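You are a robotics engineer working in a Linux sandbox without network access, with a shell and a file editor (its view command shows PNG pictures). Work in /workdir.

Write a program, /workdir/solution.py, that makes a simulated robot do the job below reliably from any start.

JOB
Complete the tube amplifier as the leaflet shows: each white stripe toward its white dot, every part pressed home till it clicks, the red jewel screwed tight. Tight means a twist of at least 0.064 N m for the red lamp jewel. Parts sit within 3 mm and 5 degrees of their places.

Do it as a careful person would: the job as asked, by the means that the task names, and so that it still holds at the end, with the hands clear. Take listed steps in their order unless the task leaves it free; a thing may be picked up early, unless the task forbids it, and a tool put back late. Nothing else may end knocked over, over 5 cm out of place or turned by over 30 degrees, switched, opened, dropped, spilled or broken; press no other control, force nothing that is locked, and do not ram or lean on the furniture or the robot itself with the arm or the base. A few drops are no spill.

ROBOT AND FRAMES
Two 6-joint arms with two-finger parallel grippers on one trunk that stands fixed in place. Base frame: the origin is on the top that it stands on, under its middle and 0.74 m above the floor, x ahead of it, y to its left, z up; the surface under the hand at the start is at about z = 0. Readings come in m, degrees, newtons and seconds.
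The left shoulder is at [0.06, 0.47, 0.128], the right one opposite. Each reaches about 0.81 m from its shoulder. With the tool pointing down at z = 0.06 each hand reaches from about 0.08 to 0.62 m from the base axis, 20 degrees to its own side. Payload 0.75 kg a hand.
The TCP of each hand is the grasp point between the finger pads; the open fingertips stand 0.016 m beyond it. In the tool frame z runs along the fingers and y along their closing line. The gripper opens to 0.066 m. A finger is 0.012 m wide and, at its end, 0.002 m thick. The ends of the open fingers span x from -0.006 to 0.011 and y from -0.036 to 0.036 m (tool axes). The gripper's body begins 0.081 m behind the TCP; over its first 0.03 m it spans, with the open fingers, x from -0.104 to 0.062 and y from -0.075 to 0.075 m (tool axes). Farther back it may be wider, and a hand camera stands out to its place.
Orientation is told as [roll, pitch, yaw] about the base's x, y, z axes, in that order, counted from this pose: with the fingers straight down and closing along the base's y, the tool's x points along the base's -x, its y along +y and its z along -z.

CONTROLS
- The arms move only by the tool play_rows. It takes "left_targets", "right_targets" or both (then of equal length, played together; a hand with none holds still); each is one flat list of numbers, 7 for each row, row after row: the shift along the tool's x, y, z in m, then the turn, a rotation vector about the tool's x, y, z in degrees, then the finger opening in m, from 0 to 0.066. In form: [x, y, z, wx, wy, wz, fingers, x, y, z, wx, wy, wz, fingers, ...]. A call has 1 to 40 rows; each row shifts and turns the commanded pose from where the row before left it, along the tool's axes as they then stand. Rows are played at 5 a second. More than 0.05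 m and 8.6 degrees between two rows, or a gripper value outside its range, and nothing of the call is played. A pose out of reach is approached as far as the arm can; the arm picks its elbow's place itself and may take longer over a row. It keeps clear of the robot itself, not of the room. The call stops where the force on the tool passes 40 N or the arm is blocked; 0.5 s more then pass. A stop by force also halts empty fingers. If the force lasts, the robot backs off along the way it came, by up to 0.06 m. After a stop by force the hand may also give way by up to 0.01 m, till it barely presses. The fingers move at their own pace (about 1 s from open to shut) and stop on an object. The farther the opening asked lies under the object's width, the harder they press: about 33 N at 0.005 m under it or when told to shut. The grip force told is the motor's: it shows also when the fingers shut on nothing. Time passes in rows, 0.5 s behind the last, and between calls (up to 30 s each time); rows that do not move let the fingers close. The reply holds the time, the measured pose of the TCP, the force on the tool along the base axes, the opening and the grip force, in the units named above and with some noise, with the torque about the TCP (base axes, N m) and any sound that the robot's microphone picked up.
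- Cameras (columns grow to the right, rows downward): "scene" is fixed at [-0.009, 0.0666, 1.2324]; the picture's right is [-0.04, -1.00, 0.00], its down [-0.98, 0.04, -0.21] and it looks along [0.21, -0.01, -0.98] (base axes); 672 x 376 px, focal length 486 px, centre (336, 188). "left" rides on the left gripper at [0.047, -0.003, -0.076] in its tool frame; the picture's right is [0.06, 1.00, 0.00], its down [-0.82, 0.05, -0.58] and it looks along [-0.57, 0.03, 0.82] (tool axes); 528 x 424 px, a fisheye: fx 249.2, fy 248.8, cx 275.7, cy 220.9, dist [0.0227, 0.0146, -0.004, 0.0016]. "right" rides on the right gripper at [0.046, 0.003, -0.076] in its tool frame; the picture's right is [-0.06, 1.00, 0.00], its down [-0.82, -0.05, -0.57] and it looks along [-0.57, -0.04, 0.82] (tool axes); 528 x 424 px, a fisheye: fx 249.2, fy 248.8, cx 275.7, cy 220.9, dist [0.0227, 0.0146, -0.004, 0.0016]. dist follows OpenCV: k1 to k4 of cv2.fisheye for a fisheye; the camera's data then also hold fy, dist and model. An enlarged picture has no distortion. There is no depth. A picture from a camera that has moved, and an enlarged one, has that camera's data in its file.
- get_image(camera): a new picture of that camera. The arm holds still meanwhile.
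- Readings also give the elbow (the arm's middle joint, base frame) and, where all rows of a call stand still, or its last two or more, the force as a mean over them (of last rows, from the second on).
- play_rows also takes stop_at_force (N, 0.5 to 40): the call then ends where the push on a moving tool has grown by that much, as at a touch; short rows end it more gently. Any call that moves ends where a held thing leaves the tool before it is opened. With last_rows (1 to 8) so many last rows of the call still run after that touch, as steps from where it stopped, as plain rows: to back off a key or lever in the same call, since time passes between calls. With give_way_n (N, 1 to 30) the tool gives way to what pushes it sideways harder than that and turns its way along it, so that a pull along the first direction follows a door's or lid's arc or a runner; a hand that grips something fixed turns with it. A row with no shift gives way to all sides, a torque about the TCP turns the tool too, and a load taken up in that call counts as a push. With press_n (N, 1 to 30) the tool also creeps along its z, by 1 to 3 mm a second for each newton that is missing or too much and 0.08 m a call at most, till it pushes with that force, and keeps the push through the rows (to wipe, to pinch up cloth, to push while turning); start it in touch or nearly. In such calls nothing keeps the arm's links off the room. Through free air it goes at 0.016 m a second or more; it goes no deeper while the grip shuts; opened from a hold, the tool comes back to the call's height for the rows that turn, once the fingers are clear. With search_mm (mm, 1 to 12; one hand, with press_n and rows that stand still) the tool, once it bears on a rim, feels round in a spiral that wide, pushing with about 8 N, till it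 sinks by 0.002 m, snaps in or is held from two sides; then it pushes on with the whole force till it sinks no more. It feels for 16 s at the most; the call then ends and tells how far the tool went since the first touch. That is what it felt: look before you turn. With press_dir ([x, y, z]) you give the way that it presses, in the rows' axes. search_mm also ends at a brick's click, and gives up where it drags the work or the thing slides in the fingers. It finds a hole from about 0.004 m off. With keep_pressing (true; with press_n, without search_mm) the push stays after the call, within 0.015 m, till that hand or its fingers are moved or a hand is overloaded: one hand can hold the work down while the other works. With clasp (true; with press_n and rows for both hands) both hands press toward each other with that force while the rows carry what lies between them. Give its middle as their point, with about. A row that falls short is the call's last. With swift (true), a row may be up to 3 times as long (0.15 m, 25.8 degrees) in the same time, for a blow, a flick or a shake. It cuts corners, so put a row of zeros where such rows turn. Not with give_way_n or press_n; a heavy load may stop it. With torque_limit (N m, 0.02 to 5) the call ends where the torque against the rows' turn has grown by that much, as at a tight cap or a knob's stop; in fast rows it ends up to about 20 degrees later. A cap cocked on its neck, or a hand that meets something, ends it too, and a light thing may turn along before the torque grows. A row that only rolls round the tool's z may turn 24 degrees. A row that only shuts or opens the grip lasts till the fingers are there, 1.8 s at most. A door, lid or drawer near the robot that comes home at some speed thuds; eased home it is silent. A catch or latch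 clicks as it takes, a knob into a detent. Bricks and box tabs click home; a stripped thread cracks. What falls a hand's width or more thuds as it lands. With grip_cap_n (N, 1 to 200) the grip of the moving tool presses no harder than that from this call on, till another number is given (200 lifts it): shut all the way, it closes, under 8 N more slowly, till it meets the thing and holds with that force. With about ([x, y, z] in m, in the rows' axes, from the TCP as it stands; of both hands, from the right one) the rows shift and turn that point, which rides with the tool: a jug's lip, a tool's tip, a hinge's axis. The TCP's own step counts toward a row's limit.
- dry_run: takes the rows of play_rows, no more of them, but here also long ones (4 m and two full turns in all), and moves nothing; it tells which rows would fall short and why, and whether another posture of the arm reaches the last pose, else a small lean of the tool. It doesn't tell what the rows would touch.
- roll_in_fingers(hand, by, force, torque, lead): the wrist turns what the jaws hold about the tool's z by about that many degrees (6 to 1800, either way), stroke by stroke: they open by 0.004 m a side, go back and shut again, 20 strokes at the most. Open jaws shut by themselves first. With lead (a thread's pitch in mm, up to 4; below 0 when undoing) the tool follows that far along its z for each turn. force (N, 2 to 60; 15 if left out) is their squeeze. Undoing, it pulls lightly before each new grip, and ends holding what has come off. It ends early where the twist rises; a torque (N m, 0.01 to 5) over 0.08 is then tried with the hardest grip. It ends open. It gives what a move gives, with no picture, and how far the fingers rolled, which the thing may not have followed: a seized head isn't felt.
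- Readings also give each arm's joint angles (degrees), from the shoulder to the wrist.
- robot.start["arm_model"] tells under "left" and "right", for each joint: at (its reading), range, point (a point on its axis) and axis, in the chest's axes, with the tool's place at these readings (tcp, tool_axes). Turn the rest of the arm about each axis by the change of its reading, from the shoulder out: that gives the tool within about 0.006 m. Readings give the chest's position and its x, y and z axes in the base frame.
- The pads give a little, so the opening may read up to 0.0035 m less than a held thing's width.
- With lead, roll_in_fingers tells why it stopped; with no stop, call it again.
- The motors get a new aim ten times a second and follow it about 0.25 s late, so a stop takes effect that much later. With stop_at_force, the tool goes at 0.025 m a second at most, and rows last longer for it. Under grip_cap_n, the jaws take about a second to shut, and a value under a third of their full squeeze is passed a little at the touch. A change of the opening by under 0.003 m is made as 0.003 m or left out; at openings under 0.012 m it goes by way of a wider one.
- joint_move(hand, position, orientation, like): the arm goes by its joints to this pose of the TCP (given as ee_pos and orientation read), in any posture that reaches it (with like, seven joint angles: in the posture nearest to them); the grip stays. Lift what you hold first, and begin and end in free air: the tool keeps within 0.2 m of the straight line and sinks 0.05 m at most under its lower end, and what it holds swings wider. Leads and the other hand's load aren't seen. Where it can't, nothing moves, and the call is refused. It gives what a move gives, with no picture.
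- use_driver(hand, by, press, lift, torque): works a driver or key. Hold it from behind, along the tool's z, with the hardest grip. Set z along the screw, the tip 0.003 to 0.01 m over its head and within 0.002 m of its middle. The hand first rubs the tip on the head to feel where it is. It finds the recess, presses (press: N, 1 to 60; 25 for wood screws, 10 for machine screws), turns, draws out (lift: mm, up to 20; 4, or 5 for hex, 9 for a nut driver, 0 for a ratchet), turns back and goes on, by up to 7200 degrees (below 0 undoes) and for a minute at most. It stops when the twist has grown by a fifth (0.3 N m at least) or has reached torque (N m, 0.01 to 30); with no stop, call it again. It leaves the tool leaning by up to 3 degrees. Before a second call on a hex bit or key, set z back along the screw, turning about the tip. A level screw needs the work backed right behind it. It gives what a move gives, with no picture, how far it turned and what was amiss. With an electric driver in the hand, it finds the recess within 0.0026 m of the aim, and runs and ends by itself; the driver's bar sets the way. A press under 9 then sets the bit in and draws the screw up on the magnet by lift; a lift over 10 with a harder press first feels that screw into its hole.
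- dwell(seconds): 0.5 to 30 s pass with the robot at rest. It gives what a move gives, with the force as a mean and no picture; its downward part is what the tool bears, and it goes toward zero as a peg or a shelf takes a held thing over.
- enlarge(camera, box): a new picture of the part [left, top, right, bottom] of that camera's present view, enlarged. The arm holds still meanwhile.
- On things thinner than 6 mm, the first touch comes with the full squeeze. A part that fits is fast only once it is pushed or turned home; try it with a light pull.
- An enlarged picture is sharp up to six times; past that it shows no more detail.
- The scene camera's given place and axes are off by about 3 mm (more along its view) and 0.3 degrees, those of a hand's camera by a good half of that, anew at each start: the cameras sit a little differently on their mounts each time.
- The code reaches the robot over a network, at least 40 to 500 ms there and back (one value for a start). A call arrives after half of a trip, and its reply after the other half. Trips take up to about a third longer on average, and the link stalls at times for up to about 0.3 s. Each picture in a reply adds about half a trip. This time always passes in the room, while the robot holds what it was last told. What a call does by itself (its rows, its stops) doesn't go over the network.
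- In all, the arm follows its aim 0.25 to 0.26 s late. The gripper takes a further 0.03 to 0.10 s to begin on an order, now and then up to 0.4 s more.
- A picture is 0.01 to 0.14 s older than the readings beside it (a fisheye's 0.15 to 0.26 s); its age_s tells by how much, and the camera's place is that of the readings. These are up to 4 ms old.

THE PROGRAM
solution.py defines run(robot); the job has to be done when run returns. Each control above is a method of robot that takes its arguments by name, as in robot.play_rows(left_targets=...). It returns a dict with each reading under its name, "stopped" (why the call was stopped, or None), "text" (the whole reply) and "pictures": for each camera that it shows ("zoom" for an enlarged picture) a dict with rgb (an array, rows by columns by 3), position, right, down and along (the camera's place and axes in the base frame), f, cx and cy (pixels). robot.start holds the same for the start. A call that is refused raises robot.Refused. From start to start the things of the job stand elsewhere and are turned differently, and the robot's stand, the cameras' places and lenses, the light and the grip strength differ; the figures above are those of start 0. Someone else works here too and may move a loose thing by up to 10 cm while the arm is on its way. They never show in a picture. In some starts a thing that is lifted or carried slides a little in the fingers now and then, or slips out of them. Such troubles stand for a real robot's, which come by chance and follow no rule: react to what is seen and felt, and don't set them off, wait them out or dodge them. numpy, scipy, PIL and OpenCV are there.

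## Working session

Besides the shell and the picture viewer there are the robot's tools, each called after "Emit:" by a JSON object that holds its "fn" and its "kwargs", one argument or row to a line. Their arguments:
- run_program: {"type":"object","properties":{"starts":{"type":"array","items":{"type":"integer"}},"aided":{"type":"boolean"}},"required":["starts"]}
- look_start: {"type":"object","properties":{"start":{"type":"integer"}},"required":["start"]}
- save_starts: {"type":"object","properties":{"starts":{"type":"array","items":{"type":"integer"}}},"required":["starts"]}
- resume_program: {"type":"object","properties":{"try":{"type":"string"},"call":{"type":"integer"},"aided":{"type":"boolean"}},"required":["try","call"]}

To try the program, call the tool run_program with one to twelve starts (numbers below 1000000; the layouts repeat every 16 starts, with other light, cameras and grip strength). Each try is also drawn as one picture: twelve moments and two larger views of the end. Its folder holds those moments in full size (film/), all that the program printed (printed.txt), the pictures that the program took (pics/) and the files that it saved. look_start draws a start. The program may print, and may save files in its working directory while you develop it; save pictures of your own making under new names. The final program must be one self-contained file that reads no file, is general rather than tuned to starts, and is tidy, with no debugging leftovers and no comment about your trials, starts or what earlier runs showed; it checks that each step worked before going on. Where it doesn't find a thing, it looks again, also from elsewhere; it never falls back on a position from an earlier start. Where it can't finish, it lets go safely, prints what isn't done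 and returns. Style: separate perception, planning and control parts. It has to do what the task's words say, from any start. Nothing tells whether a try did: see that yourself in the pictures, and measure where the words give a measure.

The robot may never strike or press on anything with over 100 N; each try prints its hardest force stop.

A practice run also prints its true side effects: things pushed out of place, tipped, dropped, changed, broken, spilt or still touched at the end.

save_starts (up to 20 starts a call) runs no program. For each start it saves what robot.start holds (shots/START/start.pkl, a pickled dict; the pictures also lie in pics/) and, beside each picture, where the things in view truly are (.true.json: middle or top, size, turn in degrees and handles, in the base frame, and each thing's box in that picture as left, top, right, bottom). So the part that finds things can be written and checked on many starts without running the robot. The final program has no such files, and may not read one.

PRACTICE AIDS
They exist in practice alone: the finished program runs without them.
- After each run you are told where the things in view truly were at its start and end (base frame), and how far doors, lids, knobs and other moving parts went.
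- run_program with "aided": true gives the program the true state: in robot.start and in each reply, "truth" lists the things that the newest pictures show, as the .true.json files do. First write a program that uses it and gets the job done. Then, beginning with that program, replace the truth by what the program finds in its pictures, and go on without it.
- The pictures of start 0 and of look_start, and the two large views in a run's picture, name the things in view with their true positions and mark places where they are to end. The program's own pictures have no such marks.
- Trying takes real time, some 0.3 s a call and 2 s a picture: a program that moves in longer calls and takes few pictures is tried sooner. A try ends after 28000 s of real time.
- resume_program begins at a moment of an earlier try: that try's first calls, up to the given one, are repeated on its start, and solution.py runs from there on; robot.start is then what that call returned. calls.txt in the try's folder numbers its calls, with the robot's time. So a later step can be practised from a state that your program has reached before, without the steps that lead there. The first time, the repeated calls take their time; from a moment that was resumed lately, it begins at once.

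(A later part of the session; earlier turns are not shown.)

```bash
cd /workdir; cat src/s5b_search.py src/s5c_obstacles.py dev/devtools.py dev/e6.py
```

```text
# ======================================================================================
# Perception: finding the loose parts
# ======================================================================================

CELL, LAYER, SHEET_HEIGHT = 2 * MM, 4 * MM, 0.02
TABLE_AREA = np.array([[-0.345, -0.68], [0.3, 0.68]])
LEVELS = [(0.0, TABLE_AREA), (BOARD_TOP, BOARD_AREA + [[-0.02], [0.02]]), (DECK, DECK_AREA)]
FOUND_SCORE, SURE_SCORE = 0.33, 0.52


@dataclass(eq=False)
class Part:
    kind: Kind
    pose: np.ndarray
    score: float = 1.0

    @property
    def middle(self):
        return transform(self.pose, self.kind.middle)

    def solids(self):
        return [solid.moved(self.pose) for solid in self.kind.solids]

    def can_rest(self):
        """Whether the part could be at rest so: not sunk into the table, and not on a round head."""
        lowest = min(solid.low[2] for solid in self.solids())
        on_head = pointing(self.pose)[2] < -0.8 and self.kind not in (CAPACITOR, SHIELD, KNOB)
        return lowest > ground_height(self.middle) - BOARD_TOP - 2 * MM and not on_head

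    def runs_into(self, solids):
        """Whether much of the part's axis lies in the solids."""
        axis = transform(self.pose, np.linspace(0.1, 0.9, 9)[:, None] * UP * self.kind.height)
        return bool(solids) and np.mean(np.min([solid.distance(axis) for solid in solids], 0) < 2 * MM) > 0.4


def cell_places(low, shape, height):
    return grid(np.arange(shape[0]), np.arange(shape[1]), [0]).reshape(*shape, 3) * CELL + [*low, height]


def edges_laid_flat(view):
    """A view's edges on a level sheet: the eye, the sheet's first corner and the sheet."""
    corners = view.on_level(grid((0, view.size[0]), (0, view.size[1])), SHEET_HEIGHT)[:, :2]
    corners = np.clip(corners, view.eye[:2] - 1.3 * view.eye[2], view.eye[:2] + 1.3 * view.eye[2])
    places = cell_places(corners.min(0), (np.ptp(corners, axis=0) / CELL).astype(int) + 2, SHEET_HEIGHT)
    pixels = view.project(places)
    pixel_size = length(view.on_level(view.size / 2, SHEET_HEIGHT) - view.eye) / view.focal[0]
    soft = cv2.GaussianBlur(view.edges.astype(np.float32) - 128, (0, 0), 1.1 * MM / pixel_size)
    edge = sample(soft, pixels) @ [1, 1j] / 127
    along = np.sqrt(edge)
    (xu, xv), (yu, yv) = (np.moveaxis(np.gradient(pixels, axis=k), -1, 0) for k in (0, 1))
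    flat = (yv * along.real - yu * along.imag) + 1j * (xu * along.imag - xv * along.real)
    flat = flat ** 2 * np.abs(edge) / (np.abs(flat) ** 2 + 1e-12)
    raised = places.reshape(-1, 3) + UP * within(DECK_AREA, places).reshape(-1, 1) * DECK
    shown = ~hidden(view.blinds, raised, view.eye).reshape(places.shape[:2]) & view.shows(pixels)
    weight = shown * unit(view.eye - places)[..., 2] ** 4
    return view.eye, corners.min(0), np.dstack([flat.real * weight, flat.imag * weight, weight]).astype(np.float32)


class EdgeMap:
    """The edges of several views on level layers over a ground; where the views agree, they add up."""

    BORDER = 32

    def __init__(self, sheets, ground, area):
        self.sheets, self.ground, self.low = sheets, ground, area[0]
        self.shape = tuple(np.ceil((area[1] - area[0]) / CELL).astype(int))
        self.layer = lru_cache(12)(self._layer)

    def _layer(self, index):
        height, low = self.ground + index * LAYER, self.low - self.BORDER * CELL
        total = np.zeros((*np.add(self.shape, 2 * self.BORDER), 3), np.float32)
        for eye, corner, sheet in self.sheets:
            scale = (eye[2] - height) / (eye[2] - SHEET_HEIGHT)
            first = (eye[:2] + (corner - eye[:2]) * scale - low) / CELL
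            a = np.clip(first, 0, total.shape[:2]).astype(int)
            b = np.clip(first + np.multiply(sheet.shape[:2], scale), 0, total.shape[:2]).astype(int)
            if np.all(b > a):
                move = np.array([[scale, 0, first[1] - a[1]], [0, scale, first[0] - a[0]]])
                total[a[0]:b[0], a[1]:b[1]] += cv2.warpAffine(sheet, move, tuple((b - a)[::-1].tolist()))
        return [total[..., k] / (total[..., 2] + 0.3) for k in (0, 1)]

    def match(self, kind, pose):
        """How well the part's edges fit at every cell, for a pose given over the origin."""
        points, directions = part_edges(kind, pose, np.array([0.01, 0.0, 1.0]), 4 * MM)
        twice = 2 * np.arctan2(directions[:, 1], directions[:, 0])
        cells = np.round(points / [CELL, CELL, LAYER]).astype(int) + [self.BORDER, self.BORDER, 0]
        total = np.zeros(self.shape, np.float32)
        for k in np.argsort(cells[:, 2]):
            i, j, index = cells[k]
            for image, share in zip(self.layer(index), (np.cos(twice[k]), np.sin(twice[k]))):
                cv2.scaleAdd(image[i:i + self.shape[0], j:j + self.shape[1]], share / len(points), total, total)
        return total

    def guesses(self, kind, poses):
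        """The poses at which the part fits better than anywhere nearby, as (fit, pose)."""
        best, which = np.full(self.shape, -1, np.float32), np.zeros(self.shape, int)
        for index, pose in enumerate(poses):
            fit = self.match(kind, pose)
            which[fit > best] = index
            best = np.maximum(best, fit)
        peaks = np.argwhere((best == cv2.dilate(best, np.ones((7, 7)))) & (best > 0.05))
        return [(best[i, j], shifted(poses[which[i, j]], [*(self.low + np.array([i, j]) * CELL), self.ground]))
                for i, j in peaks]


def resting_poses(kind):
    """The ways a part can rest over the origin: lying, and standing on either end."""
    headings = np.linspace(0, 2 * np.pi, 16 if kind.short else 40, endpoint=False)
    lying = axes_from(level_directions(headings), UP)
    return [frame(lying, UP * kind.radius - lying @ kind.middle), [np.eye(4), end_for_end(kind, np.eye(4))]]


def views_of(point, views, count=4):
    """The views that show a point best."""
    usable = [v for v in views if v.shows(v.project(point), 25) and not hidden(v.blinds, point[None], v.eye)[0]]
    return sorted(usable, key=lambda view: length(view.eye - point) / view.focal[0])[:count]


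def rough_guesses(views, kinds, area):
    """For each kind, lists of likely poses (lying, standing) within the area, the best first."""
    sheets = [edges_laid_flat(view) for view in views]
    guesses = {kind: [[], []] for kind in kinds}
    for ground, extent in LEVELS:
        window = np.stack([np.maximum(extent[0], area[0]), np.minimum(extent[1], area[1])])
        if np.all(window[1] - window[0] > CELL):
            edges = EdgeMap(sheets, ground, window)
            for posture in (0, 1):
                for kind in kinds:
                    if kind.short or not (posture and ground == DECK):
                        guesses[kind][posture] += edges.guesses(kind, resting_poses(kind)[posture])
            edges.layer.cache_clear()
    return {kind: [[pose for _, pose in sorted(group, key=lambda guess: -guess[0])] for group in groups]
            for kind, groups in guesses.items()}


def best_parts(parts, wanted, least_score):
    """The best-scored parts that do not run into each other, up to wanted[kind] of each kind."""
    chosen = []
    for part in sorted(parts, key=lambda part: -part.score):
        if (part.score > least_score and sum(other.kind is part.kind for other in chosen) < wanted[part.kind]
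                and not any(part.runs_into(other.solids()) or other.runs_into(part.solids()) for other in chosen)):
            chosen.append(part)
    return chosen


def find_parts(views, wanted, known, area=TABLE_AREA):
    """Up to wanted[kind] parts of each kind that lie in the area and outside the known solids."""
    guesses, fitted = rough_guesses(views, wanted, area), []
    for kind in sorted(wanted, key=lambda kind: -kind.height):
        taken = known + [solid for part in best_parts(fitted, wanted, SURE_SCORE) for solid in part.solids()]
        for group, patience in zip(guesses[kind], (12, 16) if kind.short else (36 if kind is SMALL_TUBE else 16, 8)):
            for pose in group[:200]:
                guess, ends = Part(kind, pose), [pose, end_for_end(kind, pose)]
                seen_in = [] if guess.runs_into(taken) else views_of(guess.middle, views)
                if seen_in and max(tint_score(kind, end, seen_in, rough=True) for end in ends) > 0.33:
                    score, pose = best_fit(kind, ends, seen_in, 5 * MM)
                    part = Part(kind, pose, score)
                    if part.can_rest() and not part.runs_into(known):
                        fitted.append(part)
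                    patience -= 1
                if not patience:
                    break
    return best_parts(fitted, wanted, FOUND_SCORE)


# ======================================================================================
# Perception: whatever else stands on the table
# ======================================================================================

def stereo_points(first, second):
    """Surface points from two wide views that were taken side by side."""
    baseline = second.eye - first.eye
    across = unit(baseline)
    ahead = first.rays(first.size * [0.5, 0.3])
    down = unit(np.cross(ahead, across))
    camera, focal = np.stack([across, down, np.cross(across, down)], 1), 220.0
    flat = np.stack(np.meshgrid(np.arange(-300, 230), np.arange(-110, 130), [focal]), -1)[:, :, 0] / focal
    rays = flat @ camera.T
    pixels = [view.project(view.eye + rays) for view in (first, second)]
    images = [sample(view.rgb, at) for view, at in zip((first, second), pixels)]
    matcher = cv2.StereoSGBM_create(minDisparity=0, numDisparities=80, blockSize=5, P1=400, P2=2400,
                                    uniquenessRatio=15, speckleWindowSize=150, speckleRange=1, disp12MaxDiff=1)
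    disparity = matcher.compute(*images) / 16
    texture = cv2.blur(np.abs(cv2.Sobel(cv2.blur(images[0][..., 1], (3, 3)), cv2.CV_32F, 1, 0)), (7, 7))
    usable = (disparity > 1) & (texture > 7) & first.shows(pixels[0]) & second.shows(pixels[1])
    spans = rays[usable] * (focal * length(baseline) / disparity[usable])[:, None]
    return first.eye + spans[length(spans) < 0.5]


VOXEL, ROOM_CORNER, ROOM_SHAPE = 0.01, np.array([-0.36, -0.75, 0.0]), (80, 150, 24)


def filled_voxels(first, second):
    """Which voxels of the room hold a surface, as one pair of views tells."""
    cells = np.floor((stereo_points(first, second) - ROOM_CORNER) / VOXEL).astype(int)
    counts = np.zeros(ROOM_SHAPE, np.int32)
    np.add.at(counts, tuple(cells[np.all((cells >= 0) & (cells < ROOM_SHAPE), 1)].T), 1)
    return counts >= 4


def body_round(points):
    """A convex body for a thing that stands on the table. A flat one is a leaning panel like the
    leaflet, which reaches higher than the cameras saw."""
    flat = points
    for tolerance in (0.03, 0.015, 0.015):
        middle = flat.mean(0)
        normal = np.linalg.svd(flat - middle, full_matrices=False)[2][2]
        flat = points[np.abs((points - middle) @ normal) < tolerance]
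    if len(flat) < 0.85 * len(points) or abs(normal[2]) > 0.7:
        return Solid.around(np.r_[points, points * [1, 1, 0]])
    across = unit(np.cross(normal, UP))
    lean, sides = np.cross(across, normal), (flat - middle) @ across
    corners = np.array([middle + across * side + lean * (height - middle[2]) / lean[2] + normal * thickness
                        for side in (sides.min() - VOXEL / 2, sides.max() + VOXEL / 2)
                        for height in (0.0, 0.33) for thickness in (-0.003, 0.003)])
    return Solid(np.r_[corners, corners * [1, 1, 0]])


def find_obstacles(votes, known):
    """Bodies round the large things that the voxels' votes show, apart from the known solids."""
    centres = (grid(*map(np.arange, ROOM_SHAPE)) + 0.5) * VOXEL + ROOM_CORNER
    backed = (votes > 0) & (ndimage.maximum_filter(votes, 3) > 1)
    other = backed.ravel() & (centres[:, 2] > 0.05) & ~within(BOARD_AREA + [[-0.02, 0], [0.02, 0]], centres)
    other[other] = np.min([solid.distance(centres[other]) for solid in known], 0) > 0.015
    labels, count = ndimage.label(other.reshape(ROOM_SHAPE), np.ones((3, 3, 3)))
    clusters = [centres[labels.ravel() == label] for label in range(1, count + 1)]
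    return [body_round(points) for points in clusters if np.sum(points[:, 2] > 0.06) > 40]


import pickle, time, os, sys
np.set_printoptions(precision=4, suppress=True, linewidth=200)
def dump(name, obj):
    pickle.dump(obj, open(name + '.pkl', 'wb'))
def vstate(v):
    return {k:x for k,x in v.__dict__.items() if k not in ("edges","blinds")}
def vload(d):
    v = View.__new__(View); v.blinds=list(CHASSIS); v.__dict__.update(d); return v
def start_no(): return int(os.getcwd().split('start')[-1].split('_')[0])
PARK=np.array([0,-19,91,0,109,0.])
def okq(q,m=0): return np.all(q>JOINT_LOW+m) and np.all(q<JOINT_HIGH-m)
def dgoto(arm,T,still=True):
    q=arm.kin.joints_for(T); assert okq(q,0),(q,T)
    r=arm.follow([q])
    if r: print('STOPPED',r)
    if still: arm.play([arm.command])
def dline(arm,T,step=0.02,**kw):
    qs=[arm.kin.joints_for(P) for P in straight_line(arm.pose(),T,step)]
    r=arm.follow(qs,**kw)
    if r: print('STOPPED',r)
def dcal(arm):
    s=arm.kin.side
    dgoto(arm,frame(TOOL_DOWN,[-0.08,-s*0.16,0.27]))
    v=arm.picture()
    p,w,m=max([fit_chassis(v,p) for p in search_chassis(v,(0.1,0.22),rad(np.arange(-16,17,4)))[:6]],key=lambda f:f[2]); arm.kin.learn(arm.joints(),v.read_pose,p,w)
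    for yaw,tilt,lean,dist,ty in ((0,-15,0,.24,.08),(50,-10,0,.22,.1),(100,-25,10,.24,.03),(-40,-10,25,.24,.1),(40,-35,-25,.26,.08),(0,15,0,.22,.12),(90,-55,0,.27,.0)):
        R=rot_z(rad(s*yaw))@rot_y(rad(tilt))@rot_x(rad(s*lean))@TOOL_DOWN
        T=frame(R,np.array([-0.03,-s*ty,DECK])-R@[-0.3,0,0.95]*dist-R@[0.047,0,-0.076])
        try: dgoto(arm,T)
        except AssertionError as e: continue
        v=arm.picture()
        p,w,m=max([fit_chassis(v,p) for p in [v.pose]+search_chassis(v,(0.016,0.016),rad([-3,0,3]))[:2]],key=lambda f:f[2]); arm.kin.learn(arm.joints(),v.read_pose,p,w)
    arm.follow([PARK])
def dsetup(robot,park=True):
    arms={n:Arm(robot,n) for n in SIDES}; f=f'/workdir/dev/kin/{start_no()}.pkl'
    for a in arms.values():
        a.opening=min(WIDE_OPEN,a.value('finger_gap')) if a.value('finger_force')<3 else 0.0
        if park: a.anchor(); a.follow([PARK])
    if os.path.exists(f):
        for n,(e,sg,m) in pickle.load(open(f,'rb')).items(): arms[n].kin.sightings=sg; arms[n].kin.mount=m; arms[n].kin._set_errors(e)
    else:
        for a in arms.values(): dcal(a)
        pickle.dump({n:(a.kin.errors,a.kin.sightings,a.kin.mount) for n,a in arms.items()},open(f,'wb'))
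    return arms
def dtruth(robot,r=None):
    t=(r or robot.start)['truth']; C=np.array([x for x in robot.start['truth'] if 'chassis' in x['name']][0]['centre'])*[1,1,0]
    return [(x['name'],np.array(x['centre'])-C,x['yaw'],x['tilt']) for x in t]
def dlook(arm,pt,dist,prefer,minz=0.12):
    best=None
    for yaw in range(-180,180,20):
      for tilt in range(-60,31,10):
        for lean in range(-40,41,20):
            R=rot_z(rad(yaw))@rot_y(rad(tilt))@rot_x(rad(lean))@TOOL_DOWN; d=R@unit(np.array([-0.45,0,0.89]))
            T=frame(R,pt-d*dist-R@[0.047,0,-0.076]); q=arm.kin.joints_for(T)
            if not okq(q) or T[2,3]<minz: continue
            c=np.degrees(np.arccos(np.clip(d@unit(np.array(prefer,float)),-1,1)))+0.05*np.abs(q-arm.joints()).max()
            if best is None or c<best[0]: best=(c,T)
    dgoto(arm,best[1])
def cube(p,r): return np.asarray(p)+r*np.r_[np.eye(3),-np.eye(3)]
def centred(v,p,half,n=396,xhint=None,ticks=0.01):
    A=axes_from(p-v.eye,v.pose[:3,0] if xhint is None else xhint); g=(np.arange(n)+.5)/n*2*half-half
    im=sample(v.rgb,v.project(p+g[None,:,None]*A[:,0]+g[:,None,None]*A[:,1])).copy()
    for t in np.arange(-int(half/ticks),int(half/ticks)+1)*ticks:
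        k=int((t+half)/2/half*n)
        if 0<=k<n: im[:6 if abs(t)>1e-9 else 12,k]=(255,255,0); im[k,:6 if abs(t)>1e-9 else 12]=(255,255,0)
    return im
def show(tag,a,r=None):
    r=r or a.reading
    extra=[l for l in r['text'].split('\n') if not l.startswith(('left_','right_','chest','t:','left joints','right joints'))]
    print(tag,'t',r['t'],'p',a.pose()[:3,3]*1000,'F',a.value('force'),'Tq',a.value('ft_torque'),'gap',a.value('finger_gap'),a.value('finger_force'),r['stopped'],extra)
def stations(arm):
    out=[]
    for radius,tilt,flip,headings in ((0.18,0,0,(-50,25,95)),(0.31,0,0,(88,55,15,-25)),(0.41,3,0,(-5,22,50,76)),(0.54,20,1,(68,47,26))):
        for h in headings:
            H=rot_z(arm.kin.side*rad(h)); R=H@rot_y(-rad(tilt))@rot_z(arm.kin.side*rad(168*flip))@TOOL_DOWN
            eye=transform(arm.kin.foot,arm.kin.shoulder)*[1,1,0]+H@[radius,0,0.35]
            out.append(frame(R,eye-R@place(arm.kin.mount)))
    return out
def run(robot):
    arms=dsetup(robot); V=[]
    for a in arms.values():
        for T in stations(a):
            q=a.kin.joints_for(T)
            if a.kin.room(q)<0: print('skip',a.name,q); continue
            a.follow([q]); a.play([a.command])
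            A=a.picture(); Z=[a.picture([106,0,276,170]),a.picture([276,0,446,170])]
            a.play([a.command@frame(np.eye(3),[0,0.035,0])]*2)
            V.append((a.name,vstate(A),vstate(a.picture()),[vstate(z) for z in Z]))
        a.follow([PARK])
    dump('survey',V)
```

```bash
cd /workdir; cat src/s6_plan.py; cat dev/build.py dev/data.py dev/t12.py dev/t17.py
```

```text
# ======================================================================================
# Planning
# ======================================================================================

TABLE = Solid.box((-0.6, 0.6), (-1.0, 1.0), (-0.2, 0.0))
# Parts may lie anywhere without having been seen, so the hands travel above this slab.
CLUTTER = Solid.box((-0.6, 0.6), (-1.0, 1.0), (-0.2, 0.035))
TRAVEL_GAP, APPROACH, HOVER = 0.02, 0.06, 0.012
JOINT_LEVERS = rad(np.array([0.45, 0.45, 0.35, 0.15, 0.2, 0.08]))
LOOK_TURN = rot_y(rad(10))
REGRASP_COST, TURNS = 1.5, 36
HANDOVER_ZONE = np.array([[-0.24, -0.16, 0.08], [-0.1, 0.16, 0.2]])


@dataclass
class Scene:
    """What is known to stand where."""
    fixed: list
    loose: list = field(default_factory=list)
    seated: list = field(default_factory=list)

    def solids(self, without=None):
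        parts = [part for part in self.loose + self.seated if part is not without]
        return self.fixed + [solid for part in parts for solid in part.solids()]


@dataclass
class Move:
    """A planned tool pose for an arm, with the fingers' opening on the way there."""
    arm: object
    pose: np.ndarray
    opening: float
    cost: float


def cheapest(costs, surcharge, chunk=60):
    """The index and the total of the lowest cost, where surcharge(indices) is dear to work out."""
    order, best, best_cost = np.argsort(costs), None, np.inf
    order = order[np.isfinite(costs[order])][:40 * chunk]
    for first in range(0, len(order), chunk):
        batch = order[first:first + chunk]
        if costs[batch[0]] >= best_cost - 0.1:
            break
        totals = costs[batch] + surcharge(batch)
        if totals.min() < best_cost:
            best, best_cost = batch[np.argmin(totals)], totals.min()
    return best, best_cost


def crowding(gaps, least, ample):
    """The cost of coming near to things: nothing from an ample gap on, endless under the least."""
    return np.where(gaps < least, np.inf, 3 * np.clip((ample - gaps) / (ample - least), 0, None) ** 2)


def strain(kin, poses):
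    """The cost of nearness to the arm's limits, for each row of poses that are gone through."""
    return crowding(kin.room(kin.joints_for(poses)).min(-1), 0.0, 12.0) / 3


def grasps(heights, tilts, depths):
    """Tool poses in a part's frame. The pads meet its axis at a height, a depth beyond the TCP; the
    tool is tilted from the part's top and turned round it. Returns the poses, heights, tilts, depths."""
    height, tilt, depth, turn = grid(heights, tilts, depths, np.arange(TURNS) * 2 * np.pi / TURNS).T
    rotation = rot_z(turn) @ rot_y(tilt) @ TOOL_DOWN
    pads = turned(rotation, PAD + UP * depth[:, None])
    return frame(rotation, UP * height[:, None] - pads), height, tilt, depth


def grasp_tilt(grip):
    """The angle between the tool and the direction in which the held part goes in."""
    return np.arccos(np.clip(-grip[..., 2, 2], -1, 1))


def open_for(kind, spare=0.014):
    return round(float(kind.width + spare), 3)


def random_turns(rng, count):
    return Rotation.from_quat(rng.normal(size=(count, 4))).as_matrix()


class Planner:
    """Chooses grasps, places and paths. It moves nothing."""

    def __init__(self, scene, arms):
        self.scene, self.arms, self.rng = scene, arms, np.random.default_rng(0)

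    def other(self, arm):
        return self.arms[1 - self.arms.index(arm)]

    def surroundings(self, arm, without=None):
        return self.scene.solids(without) + self.other(arm).solids()

    @staticmethod
    def gaps(arm, poses, balls, solids):
        """For each row of poses: how near the arm comes to the solids."""
        joints = arm.kin.joints_for(poses)
        return arm_gaps(arm.kin, joints.reshape(-1, 6), balls, solids).reshape(joints.shape[:-1]).min(-1)

    # ---- paths

    def path(self, arm, goal):
        """Joint angles that lead to the goal with room to spare, or None."""
        start, balls = arm.joints(), arm.balls()
        solids = self.surroundings(arm) + [CLUTTER]
        ends = np.stack([start, goal])
        end_gaps = np.stack([arm_gaps(arm.kin, ends, balls, solids[:-1]), arm_gaps(arm.kin, ends, balls, solids[-1:])])

        def clear(joints):
            from_ends = length((joints[:, None] - ends) * JOINT_LEVERS)
            needed = np.minimum(end_gaps[:, None] - 0.002 + 0.12 * from_ends, TRAVEL_GAP).min(-1)
            return ((arm_gaps(arm.kin, joints, balls, solids[:-1]) > needed[0])
                    & (arm_gaps(arm.kin, joints, balls, solids[-1:]) > needed[1]))

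        def passable(a, b):
            return clear(np.linspace(a, b, int(length((b - a) * JOINT_LEVERS) / 0.015) + 3)[1:-1]).all()

        if passable(start, goal):
            return [goal]
        for spread in (12, 30, 50):
            nodes = self.stepping_stones(arm.kin, start, goal, spread)
            route = shortest_route(np.r_[ends, nodes[clear(nodes)][:70]], passable)
            if route:
                return route
        return None

    def stepping_stones(self, kin, start, goal, spread):
        """Joint angles that a path might pass: lifted or drawn back from the ends, and scattered."""
        poses = kin.true_pose(np.linspace(start, goal, 5))
        lifted = [shifted(poses, UP * rise) for rise in (0.03, 0.07, 0.12, 0.18)]
        lifted += [backed_off(poses[::4], distance) for distance in (0.04, 0.1)]
        scattered = start + (goal - start) * self.rng.uniform(-0.1, 1.1, (150, 1)) + self.rng.normal(0, spread, (150, 6))
        nodes = np.r_[kin.joints_for(np.concatenate(lifted)), [PARKED], scattered]
        return nodes[kin.room(nodes) > 0]

    # ---- looking

    def look(self, arm, points, badness, distance=0.2):
        """A move from which the arm's camera sees the points. badness(directions) rates the
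        directions from their middle to the eye."""
        directions = unit(self.rng.normal(size=(500, 3)))
        directions = directions[np.argsort(badness(directions))[:110]]
        which, farther, roll = grid(np.arange(len(directions)), (0, 0.04, 0.1), rad(np.arange(0, 360, 30))).T
        direction = directions[which.astype(int)]
        eyes = points.mean(0) + direction * (distance + farther)[:, None]
        rotation = axes_from(-direction, UP) @ rot_z(roll) @ LOOK_TURN
        poses = frame(rotation, eyes - rotation @ place(arm.kin.mount))
        travel = length((arm.kin.joints_for(poses) - arm.joints()) * JOINT_LEVERS)
        solids, balls = self.surroundings(arm), hand_balls(WIDE_OPEN)
        blinds = self.scene.solids() + self.other(arm).solids(loaded=False)
        blinds = [solid for solid in blinds if solid.distance(points).min() > 0]

        def surcharge(batch):
            costs = crowding(self.gaps(arm, poses[batch, None], balls, solids + [CLUTTER]), 0.012, 0.025)
            for k in np.argsort(costs)[:12]:
                costs[k] += 4 * np.mean(hidden(solids_between(blinds, points, eyes[batch[k]]), points, eyes[batch[k]])) - 4
            return costs + 4

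        costs = badness(direction) + 8 * farther + 0.6 * travel + strain(arm.kin, poses[:, None])
        best, cost = cheapest(costs, surcharge, chunk=30)
        return None if best is None else Move(arm, poses[best], WIDE_OPEN, cost)

    # ---- seating

    def seating_costs(self, arm, seat, poses, without=None):
        """The cost of seating a part for each of the tool's poses with the part at home."""
        stages = np.stack([poses, shifted(poses, UP * (seat.entry + HOVER)), backed_off(poses, 0.045)], 1)
        tilt = np.arccos(np.clip(-pointing(poses)[:, 2], -1, 1))
        costs = strain(arm.kin, stages) + (tilt / rad(8 if seat.kind is JEWEL else 20)) ** 2
        usable = np.isfinite(costs) & (tilt < rad(48))
        costs[~usable] = np.inf
        if usable.any():
            solids = [solid for solid in self.scene.solids(without)
                      if not (solid.distance(place(seat.pose)[None] + 0.005 * UP)[0] < 0)]
            gaps = self.gaps(arm, stages[usable], hand_balls(open_for(seat.kind, 0.01)), solids)
            costs[usable] += crowding(gaps, 0.0005, 0.008) / (3 if seat.kind.short else 1)
        return costs

    def seating(self, arm, seat):
        """The move that takes the held part home, or None if this grasp will not do."""
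        turns = [0.0] if seat.kind.stripe is not None else np.arange(TURNS) * 2 * np.pi / TURNS
        poses = seat.pose @ frame(rot_z(np.array(turns))) @ inverse(arm.grip)
        costs = self.seating_costs(arm, seat, poses)
        travel = length((arm.kin.joints_for(poses) - arm.joints()) * JOINT_LEVERS)
        best = np.argmin(costs + travel)
        return Move(arm, poses[best], arm.opening, costs[best]) if np.isfinite(costs[best]) else None

    def grasp_options(self, seat, roll_known):
        """For each arm: grasps of the part and what it costs to get it home from each."""
        kind = seat.kind
        (low, high), depths = kind.holds, np.array([9.5] if kind.short else [3, 7, 10.5]) * MM
        final = grasps([high], rad(np.arange(-40, 41, 8)), depths[:1])[0]
        final_costs = {}
        for arm in self.arms:
            costs = self.seating_costs(arm, seat, seat.pose @ final).reshape(-1, TURNS)
            costs = np.minimum(ndimage.maximum_filter1d(costs, 3, mode="wrap"), costs + 1.5)
            if kind.stripe is None or not roll_known:
                costs[:] = costs.min(1, keepdims=True)
            final_costs[arm] = costs.ravel()
        options = {}
        for arm in self.arms:
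            own, others = final_costs[arm].min(), final_costs[self.other(arm)].min()
            if kind.short:
                poses, _, tilt, _ = grasps([high], rad(np.arange(-165, 181, 15)), depths)
                costs = min(own, others) + REGRASP_COST * np.where(np.abs(tilt) < rad(61), 1, 2) + (tilt / 2) ** 2
            else:
                poses, height, tilt, depth = grasps(np.linspace(low, high, 4), rad([-120, -105, -90, -75, -60, -45, 45,
                                                                                    60, 75, 90, 105, 120]), depths)
                share = (height - low) / (high - low)
                from_low = others + REGRASP_COST + 2 * share + ((np.abs(tilt) - rad(100)) / rad(50)) ** 2 + 0.4 * (tilt < 0)
                from_high = own + 2 * REGRASP_COST + 2 * (1 - share) + ((np.abs(tilt) - rad(80)) / rad(60)) ** 2
                costs = np.minimum(np.where(share < 0.7, from_low, np.inf), from_high) + 60 * (depth - depths[0])
            options[arm] = np.r_[final, poses], np.r_[final_costs[arm], costs]
        return options

    # ---- picking up and putting down

    def pick(self, arm, part, options, least_gap=0.0005):
        """The best move to take a loose part, or None."""
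        poses = part.pose @ options[0]
        steep = (pointing(poses)[:, 2] < -0.45) & np.isfinite(options[1])
        poses, costs = poses[steep], options[1][steep]
        stages = np.stack([poses, shifted(poses, 0.02 * UP), backed_off(poses, APPROACH / 2), backed_off(poses, APPROACH)], 1)
        costs = costs + strain(arm.kin, stages) + (np.arccos(-pointing(poses)[:, 2].clip(-1, 1)) / rad(45)) ** 2
        solids, best_move = self.scene.solids(part), None
        for spare, penalty in ((0.016, 0.0), (0.007, 0.7)):
            opening = open_for(part.kind, spare)
            best, cost = cheapest(costs + penalty, lambda batch: crowding(
                self.gaps(arm, stages[batch][:, [0, 2, 3]], hand_balls(opening), solids), least_gap, 0.005) / 2)
            if best is not None and (best_move is None or cost < best_move.cost):
                best_move = Move(arm, poses[best], opening, cost)
        return best_move

    def put_down(self, arm):
        """A move that sets the held part on a free spot, standing if it can, or None."""
        kind, count = arm.held.kind, 1500
        lying, standing = resting_poses(kind)[0][0], np.eye(4)
        upright = self.rng.random(count) < (0.6 if kind.short else 0)
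        spots = np.c_[self.rng.uniform(-0.26, 0.08, count), self.rng.uniform(-0.4, 0.4, count), np.zeros(count)]
        spots[:, 2] = ground_height(spots)
        rests = frame(rot_z(self.rng.uniform(0, 2 * np.pi, count)), spots) @ np.where(
            upright[:, None, None], standing, lying @ frame(rot_z(self.rng.uniform(0, 2 * np.pi, count))))
        poses = rests @ inverse(arm.grip)
        stages = np.stack([poses, shifted(poses, 0.03 * UP), backed_off(poses, APPROACH)], 1)
        solids = self.scene.solids()
        others = [solid for solid in solids if solid is not TABLE]
        on_board = within(BOARD_AREA + [[0.04], [-0.04]], spots)
        middles = spots[:, None] + UP * np.where(on_board, 0.075, 0.01)[:, None, None]
        room = gap_to_solids(middles, kind.height / 2, others, enough=0.06)
        costs = (strain(arm.kin, stages) + 3 * ~upright + np.arccos(-pointing(poses)[:, 2].clip(-1, 1)) ** 2
                 + crowding(room, 0.02, 0.06) + 5 * length(spots - [-0.2, -0.15 * arm.kin.side, 0])
                 + np.where(on_board | (spots[:, 2] > 0), np.inf, 0))
        opening = open_for(kind)
        best, cost = cheapest(costs, lambda batch: crowding(
            self.gaps(arm, stages[batch], hand_balls(opening), solids), -0.001, 0.004) / 3)
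        return None if best is None else Move(arm, poses[best], opening, cost)

    # ---- handing over

    def handover(self, giver, options):
        """Moves for the giver and the taker that bring both hands to the held part, or None."""
        taker, kind = self.other(giver), giver.held.kind
        opening, closed = open_for(kind), open_for(kind, 0)
        finite = np.flatnonzero(np.isfinite(options[1]))
        finite = finite[np.argsort(options[1][finite] + self.rng.uniform(0, 0.2, len(finite)))][:900]
        meetings, balls = giver.grip @ options[0][finite], hand_balls(opening)
        gaps = [gap_to_solids(transform(backed_off(relative, back), balls[:, :3]), balls[:, 3], hand_solids(closed))
                for relative in (meetings, inverse(meetings)) for back in (0, 0.025, 0.05)]
        costs = options[1][finite] + crowding(np.min(gaps, 0), 0.002, 0.012)
        chosen = np.argsort(costs)[:60:3]
        meetings, costs = meetings[chosen], costs[chosen]

        middle = (giver.kin.true_shoulder + taker.kin.true_shoulder) / 2 * [0, 1, 0]
        gives = frame(random_turns(self.rng, 3000), middle + self.rng.uniform(*HANDOVER_ZONE, (3000, 3)))
        gives = np.r_[gives, [giver.pose()]]
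        give_stages = np.stack([gives, backed_off(gives, 0.05)], 1)
        travel = length((giver.kin.joints_for(gives) - giver.joints()) * JOINT_LEVERS)
        give_costs = (strain(giver.kin, give_stages) + 6 * place(gives)[:, 2] + 0.4 * travel + 0.3 * (travel > 0.01)
                      + 2 * length((place(gives) - middle - HANDOVER_ZONE.mean(0))[:, :2])
                      + crowding(-pointing(gives)[:, 2], -0.4, 0.5) / 2)
        usable = np.argsort(give_costs)[:500]
        give_stages, give_costs = give_stages[usable], give_costs[usable]
        takes = (give_stages[:, None, 0] @ meetings).reshape(-1, 4, 4)
        take_stages = np.stack([takes, backed_off(takes, APPROACH)], 1)
        costs = ((give_costs[:, None] + costs).ravel() + strain(taker.kin, take_stages)
                 + crowding(-pointing(takes)[:, 2], -0.4, 0.5) / 2)
        solids = self.scene.solids() + [CLUTTER]

        def surcharge(batch):
            mine = give_stages[batch // len(meetings)]
            gaps = np.minimum(self.gaps(giver, mine, np.r_[balls, giver.cargo()], solids),
                              self.gaps(taker, take_stages[batch], balls, solids))
            return crowding(np.minimum(gaps, links_gap(giver.kin, mine[:, 0], taker.kin, takes[batch])), 0.012, 0.025)

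        best, cost = cheapest(costs, surcharge)
        if best is None:
            return None
        return (Move(giver, give_stages[best // len(meetings), 0], giver.opening, cost),
                Move(taker, takes[best], opening, cost))


def links_gap(kin, poses, other_kin, other_poses):
    """How near each arm's forearm comes to the other arm's forearm and hand."""
    chains = [k.true_chain(k.joints_for(p)) for k, p in ((kin, poses), (other_kin, other_poses))]
    gaps = []
    for (elbow, wrist, _), (far_elbow, far_wrist, far_tool) in (chains, chains[::-1]):
        along = np.stack([*np.linspace(far_elbow, far_wrist, 6), *np.linspace(far_wrist, place(far_tool), 5)], 1)
        gaps.append(gap_to_link(along, np.r_[[FOREARM_RADIUS] * 7, 0.06, 0.09, 0.06, 0.03], elbow, wrist, FOREARM_RADIUS))
    return np.minimum(*gaps)


def solids_between(solids, points, eye):
    """Those of the solids that may stand between the eye and the points."""
    low, high = np.minimum(points.min(0), eye) - 0.005, np.maximum(points.max(0), eye) + 0.005
    return [solid for solid in solids if np.all(solid.low < high) and np.all(solid.high > low)]


def shortest_route(nodes, passable):
    """The shortest way from the first node to the second; its legs are tested only when needed."""
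    distances = length((nodes[:, None] - nodes) * JOINT_LEVERS) + 0.05
    tested = set()
    for _ in range(150):
        before = dijkstra(distances, indices=0, return_predecessors=True)[1]
        if before[1] < 0:
            break
        route = [1]
        while route[0]:
            route.insert(0, before[route[0]])
        for a, b in zip(route, route[1:]):
            if (a, b) not in tested and not passable(nodes[a], nodes[b]):
                distances[a, b] = distances[b, a] = np.inf
                break
            tested.add((a, b))
        else:
            return list(nodes[route[1:]])
    return None


import glob,sys,os
src=''.join(open(f).read() for f in sorted(glob.glob('/workdir/src/s*.py')))
if len(sys.argv)>1 and sys.argv[1]!='final':
    src+='\n\n'+open('/workdir/dev/devtools.py').read()+'\n\n'+open(sys.argv[1]).read()
open('/workdir/solution.py','w').write(src.rstrip()+'\n')
open('/workdir/dev/lib.py','w').write(''.join(open(f).read() for f in sorted(glob.glob('/workdir/src/s*.py')))+'\n\n'+open('/workdir/dev/devtools.py').read())
compile(src,'solution.py','exec')
import sys,json,glob; sys.path.insert(0,'/workdir/dev')
from lib import *
from util import *
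def survey(s):
    D=pickle.load(open(f'/workdir/data/survey{s}.pkl','rb'))
    return [vload(z) for d in D for z in d[3]],[(vload(d[1]),vload(d[2])) for d in D]
def truth(s):
    T={}
    for f in glob.glob(f'/workdir/shots/{s%16}/pics/*.true.json'):
        for x in json.load(open(f))['things']: T[(x['name'],tuple(x['centre']))]=x
    C=np.array([x for x in T.values() if 'chassis' in x['name']][0]['centre'])*[1,1,0]
    return [(x['name'],np.array(x['centre'])-C,x['yaw'],x['tilt']) for x in T.values() if 'chassis' not in x['name']],C
def mosaic(Z,z=0.012,res=0.001,X=(0.32,-0.36),Y=(0.75,-0.75)):
    xs=np.arange(X[0],X[1],-res); ys=np.arange(Y[0],Y[1],-res)
    P=np.stack([*np.meshgrid(xs,ys,indexing='ij'),np.full((len(xs),len(ys)),z)],-1)
    out=np.zeros((len(xs),len(ys),3),np.uint8); best=np.full(out.shape[:2],9.); n=np.zeros(out.shape[:2],int)
    for v in Z:
        px=v.project(P); ok=v.shows(px); d=length((P-v.eye)[...,:2]); n+=ok; ok&=d<best
        out[ok]=sample(v.rgb,px[ok]); best[ok]=d[ok]
    return out,n
KN={'small tube':SMALL_TUBE,'blue capacitor':CAPACITOR,'black power tube':POWER_TUBE,'brown rectifier tube':RECTIFIER,'tube shield':SHIELD,'pointer knob':KNOB,'jewel':JEWEL}
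def posed(k,c,axis): R=axes_from(axis,UP if abs(axis[2])<.9 else X_AXIS); return frame(R,c-R@k.middle)
def overlay(v,k,pose,half=None,n=396,pts=None):
    c=transform(pose,k.middle); half=half or max(k.height,2*k.radius)*0.6
    A=axes_from(c-v.eye,v.pose[:3,0]); im=centred(v,c,half,n)
    P=part_edges(k,pose,v.eye)[0] if pts is None else pts; P=P[~hidden(v.blinds,P,v.eye,.0005)]
    l=(P-v.eye)@A; uv=(l[:,:2]/l[:,2:]*length(c-v.eye)+half)/2/half*n-.5
    for u in uv: cv2.circle(im,(int(u[0]*16),int(u[1]*16)),10,(0,255,0),-1,cv2.LINE_AA,4)
    return im
from data import *
import resource
for s in map(int,sys.argv[1:]):
    Z,_=survey(s); T,C=truth(s); t=time.time()
    F=find_parts(Z,{k:n+1 for k,n in KIT.items()},CHASSIS+FITTINGS+BOARD)
    pickle.dump([(p.kind.name,p.pose,p.score) for p in F],open(f'/workdir/data/found{s}.pkl','wb'))
    line=''
    for k in KIT:
        line+=' | '+k.name.split()[-1][:4]+k.name[0]
        for p in [p for p in F if p.kind is k]:
            d=min([length(p.middle-c) for n,c,_,_ in T if KN[n] is k] or [9])
            line+=' %.2f'%p.score+('' if d<0.004 else '~%.0f'%(d*1e3) if d<.03 else '?')
        for n,c,_,_ in T:
            if KN[n] is k and min([length(p.middle-c) for p in F if p.kind is k] or [9])>0.01: line+=' MISS'
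    print(s,'%.0fs %dMB'%(time.time()-t,resource.getrusage(0).ru_maxrss/1e3),line,flush=True)
from data import *
ims=[]; KK={k.name:k for k in KIT}
for s in map(int,sys.argv[1:]):
    votes=np.load(f'/workdir/data/votes{s}.npy'); T,C=truth(s)
    parts=[Part(KK[n],p,sc) for n,p,sc in pickle.load(open(f'/workdir/data/found{s}.pkl','rb'))]
    pole=Solid.turned_on_lathe([(0,0.06),(0.6,0.06)],-C[:2])
    O=find_obstacles(votes,CHASSIS+[pole])
    print(s,[(np.round(o.low*100).astype(int).tolist(),np.round(o.high*100).astype(int).tolist()) for o in O],[(p.kind.name,round(float(p.score),2)) for p in parts if p.runs_into(O)])
```

```bash
cd /workdir; cat dev/e3.py dev/e4.py dev/e5.py; ls runs; ls pics | tail -30; cat dev/util.py
```

```text
STRIPE=154.5
def show(tag,a,r=None):
    r=r or a.reading
    extra=[l for l in r['text'].split('\n') if not l.startswith(('left_','right_','chest','t:','left joints','right joints'))]
    print(tag,'t',r['t'],'p',a.pose()[:3,3]*1000,'F',a.value('force'),'Tq',a.value('ft_torque'),'gap',a.value('finger_gap'),a.value('finger_force'),r['stopped'],extra)
def run(robot):
    arms=dsetup(robot); L,R=arms['left'],arms['right']; V=[]
    def held(tag):
        r=robot.get_image(camera='left'); V.append(r['pictures']['left']['rgb'])
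        ts=[t for t in dtruth(robot,r) if 'power' in t[0]]; t=min(ts,key=lambda t:np.linalg.norm(t[1]-L.pose()[:3,3]))
        print(tag,'truth',t[1:],'in tool',transform(inverse(L.pose()),t[1])*1000)
        V.append(L.close_up(cube(transform(L.pose(),[0,0,0.04]),0.035)).rgb)
    p=np.array([-0.012,0.245,0.104]); stripe=rad(STRIPE)
    Rg=rot_z(stripe-np.pi)@TOOL_DOWN; off=Rg@[-0.004,0,0]
    L.opening=0.05
    dgoto(L,frame(Rg,p+off+[0,0,0.06])); dline(L,frame(Rg,p+off+[0,0,-0.012])); show('at',L)
    L.opening=0.0; L.play([L.command]); show('grip',L); L.play([L.command]); show('grip',L)
    z0=L.pose()[2,3]-0.011; g=inverse(L.pose())@frame(rot_z(stripe),[p[0],p[1],0.011]); held('gripped')
    dline(L,shifted(L.pose(),[0,0,0.1])); show('lift',L); held('lifted')
    S=np.array([*OCTAL_SOCKETS[0],OCTAL_TOP]); G=lambda h: frame(rot_z(np.pi),S+[0,0,h])@inverse(g)
    dline(L,G(0.03)); dline(L,G(0.004),0.008); show('hover',L); print('err',(L.pose()@g)[:3,3]-S); held('hover')
    dlook(R,S+[0,0,0.01],0.3,[0.5,0.6,-0.3],0.12); V.append(R.close_up(cube(S+[0,0,0.01],0.03)).rgb)
    for k in range(14):
        L.play([shifted(L.command,[0,0,-0.003]),shifted(L.command,[0,0,-0.003])]); show('down%d'%k,L); print('    err',((L.pose()@g)[:3,3]-S)*1000)
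        if k in(4,13): V.append(R.close_up(cube(S+[0,0,0.01],0.03)).rgb)
        if L.reading['stopped']: break
    held('pressed'); dump('views',V)
STRIPE=157
def settle(arm,q,s,tag=''):
    arm.follow([q-s*1.0, q-s*0.45])
    for k in range(2):
        e=q-arm.joints(); c=arm.kin.backward(arm.command)
        print(tag,k,'rem',e*s)
        arm.play([arm.kin.forward(c+e*np.where(e*s>0,1,0))])
    print(tag,'end',(q-arm.joints())*s, (arm.pose()[:3,3]-arm.kin.true_pose(q)[:3,3])*1000)
def run(robot):
    arms=dsetup(robot); L,R=arms['left'],arms['right']; V=[]
    p=np.array([-0.012,0.245,0.104]); stripe=rad(STRIPE)
    Rg=rot_z(stripe-np.pi)@TOOL_DOWN; off=Rg@[-0.004,0,0]
    L.opening=0.05
    dgoto(L,frame(Rg,p+off+[0,0,0.06])); 
    q0=L.kin.joints_for(frame(Rg,p+off+[0,0,0.03])); q1=L.kin.joints_for(frame(Rg,p+off+[0,0,-0.012]))
    settle(L,q0,np.sign(q1-q0),'a')
    dline(L,frame(Rg,p+off+[0,0,-0.012])); show('at',L)
    L.opening=0.0; L.play([L.command]); show('grip',L)
    g=inverse(L.pose())@frame(rot_z(stripe),[p[0],p[1],0.011])
    dline(L,shifted(L.pose(),[0,0,0.1]))
    # part frame at handover: axis toward upper left
    P=frame(axes_from([0,1,1],-X_AXIS),[-0.17,-0.14,0.12])
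    dgoto(L,P@inverse(g)); P=L.pose()@g
    print('L q',L.joints())
    # right hand: tool z perpendicular to the axis, x toward the top
    Rr=axes_from([0,1,-1],P[:3,2]); 
    R.opening=0.05
    def at(s,back): return frame(Rr,transform(P,[0,0,s])-Rr@[0.004,0,back-0.008*0])
    dgoto(R,at(0.022,0.07)); print('R q',R.joints()); V.append(R.picture().rgb); V.append(L.picture().rgb)
    for s in (0.022,0.045,0.052):
        q0=R.kin.joints_for(at(s,0.05)); q1=R.kin.joints_for(at(s,0.005))
        settle(R,q0,np.sign(q1-q0),'b')
        dline(R,at(s,0.005)); show('R at %.3f'%s,R); print('   err',(R.pose()[:3,3]-at(s,0.005)[:3,3])*1000)
        V.append(R.picture().rgb)
        dline(R,at(s,0.05))
    dline(R,at(0.022,0.05)); dline(R,at(0.022,0.005))
    R.opening=0; R.play([R.command]); show('R grip',R); L.reading=R.reading; show('L',L); V.append(R.picture().rgb)
    L.opening=0.05; L.play([L.command]); show('L open',L); V.append(R.picture().rgb)
    T=L.pose(); back=T@frame(np.eye(3),[0,0,-0.06]); dline(L,back); V.append(R.picture().rgb); V.append(L.picture().rgb)
    T2=P@frame(rot_z(rad(-80)))@inverse(g)
    dgoto(L,T2@frame(np.eye(3),[0,0,-0.06])); dline(L,T2); show('L again',L); V.append(L.picture().rgb)
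    L.opening=0; L.play([L.command]); show('L grip',L)
    R.opening=0.05; R.play([R.command]); show('R open',R); dline(R,at(0.022,0.07)); V.append(R.picture().rgb); V.append(L.picture().rgb)
    L.opening=0.05; L.play([L.command]); show('drop',L); r=robot.dwell(seconds=4); print(r['text'][-200:]); 
    dump('views',V)
def run(robot):
    arms=dsetup(robot); L,R=arms['left'],arms['right']; D=[]
    for q in ([69.2,-5.6,118.2,28.3,28.7,134.7],[45,25,50,10,100,20.]):
        R.follow([np.array(q)]); c=R.kin.backward(R.command)
        for d in [0.1]*16+[0]*3+[-0.1]*22+[0.3]*8+[0.05]*8:
            c=c+d; R.play([R.kin.forward(c)]); D.append((c.copy(),R.joints(),R.kin.backward(R.read_pose())))
    dump('d',D)
002_start1
003_start4
004_start4
005_start4
006_start10
006_start11
006_start12
006_start9
007_start3
007_start4
008_start4
009_start4
010_start4
011_start4
012_start4
013_start0
013_start1
013_start2
013_start3
013_start5
013_start6
013_start7
013_start8
014_start10
014_start11
014_start12
014_start13
014_start14
014_start15
014_start4
014_start9
015_start4
a.png
b.png
c.png
scenes0.png
scenes1.png
from PIL import Image
import numpy as np, json, glob, os
def sheet(fs,out,cols=2,scale=1.0):
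    ims=[Image.open(f) if isinstance(f,str) else (Image.fromarray(f) if isinstance(f,np.ndarray) else f) for f in fs]
    if scale!=1: ims=[i.resize((int(i.width*scale),int(i.height*scale)),Image.LANCZOS) for i in ims]
    w=max(i.width for i in ims);h=max(i.height for i in ims)
    W=Image.new('RGB',(w*cols,h*((len(ims)+cols-1)//cols)))
    for i,m in enumerate(ims): W.paste(m.convert('RGB'),((i%cols)*w,(i//cols)*h))
    W.save(out)
def loadpic(f):
    p=json.load(open(f[:-4]+'.json')); p={k:(np.array(v) if isinstance(v,list) else v) for k,v in p.items()}
    p['rgb']=np.array(Image.open(f).convert('RGB')); return p
def last(pat=''):
    return sorted(glob.glob('/workdir/runs/*'+pat))[-1]
```

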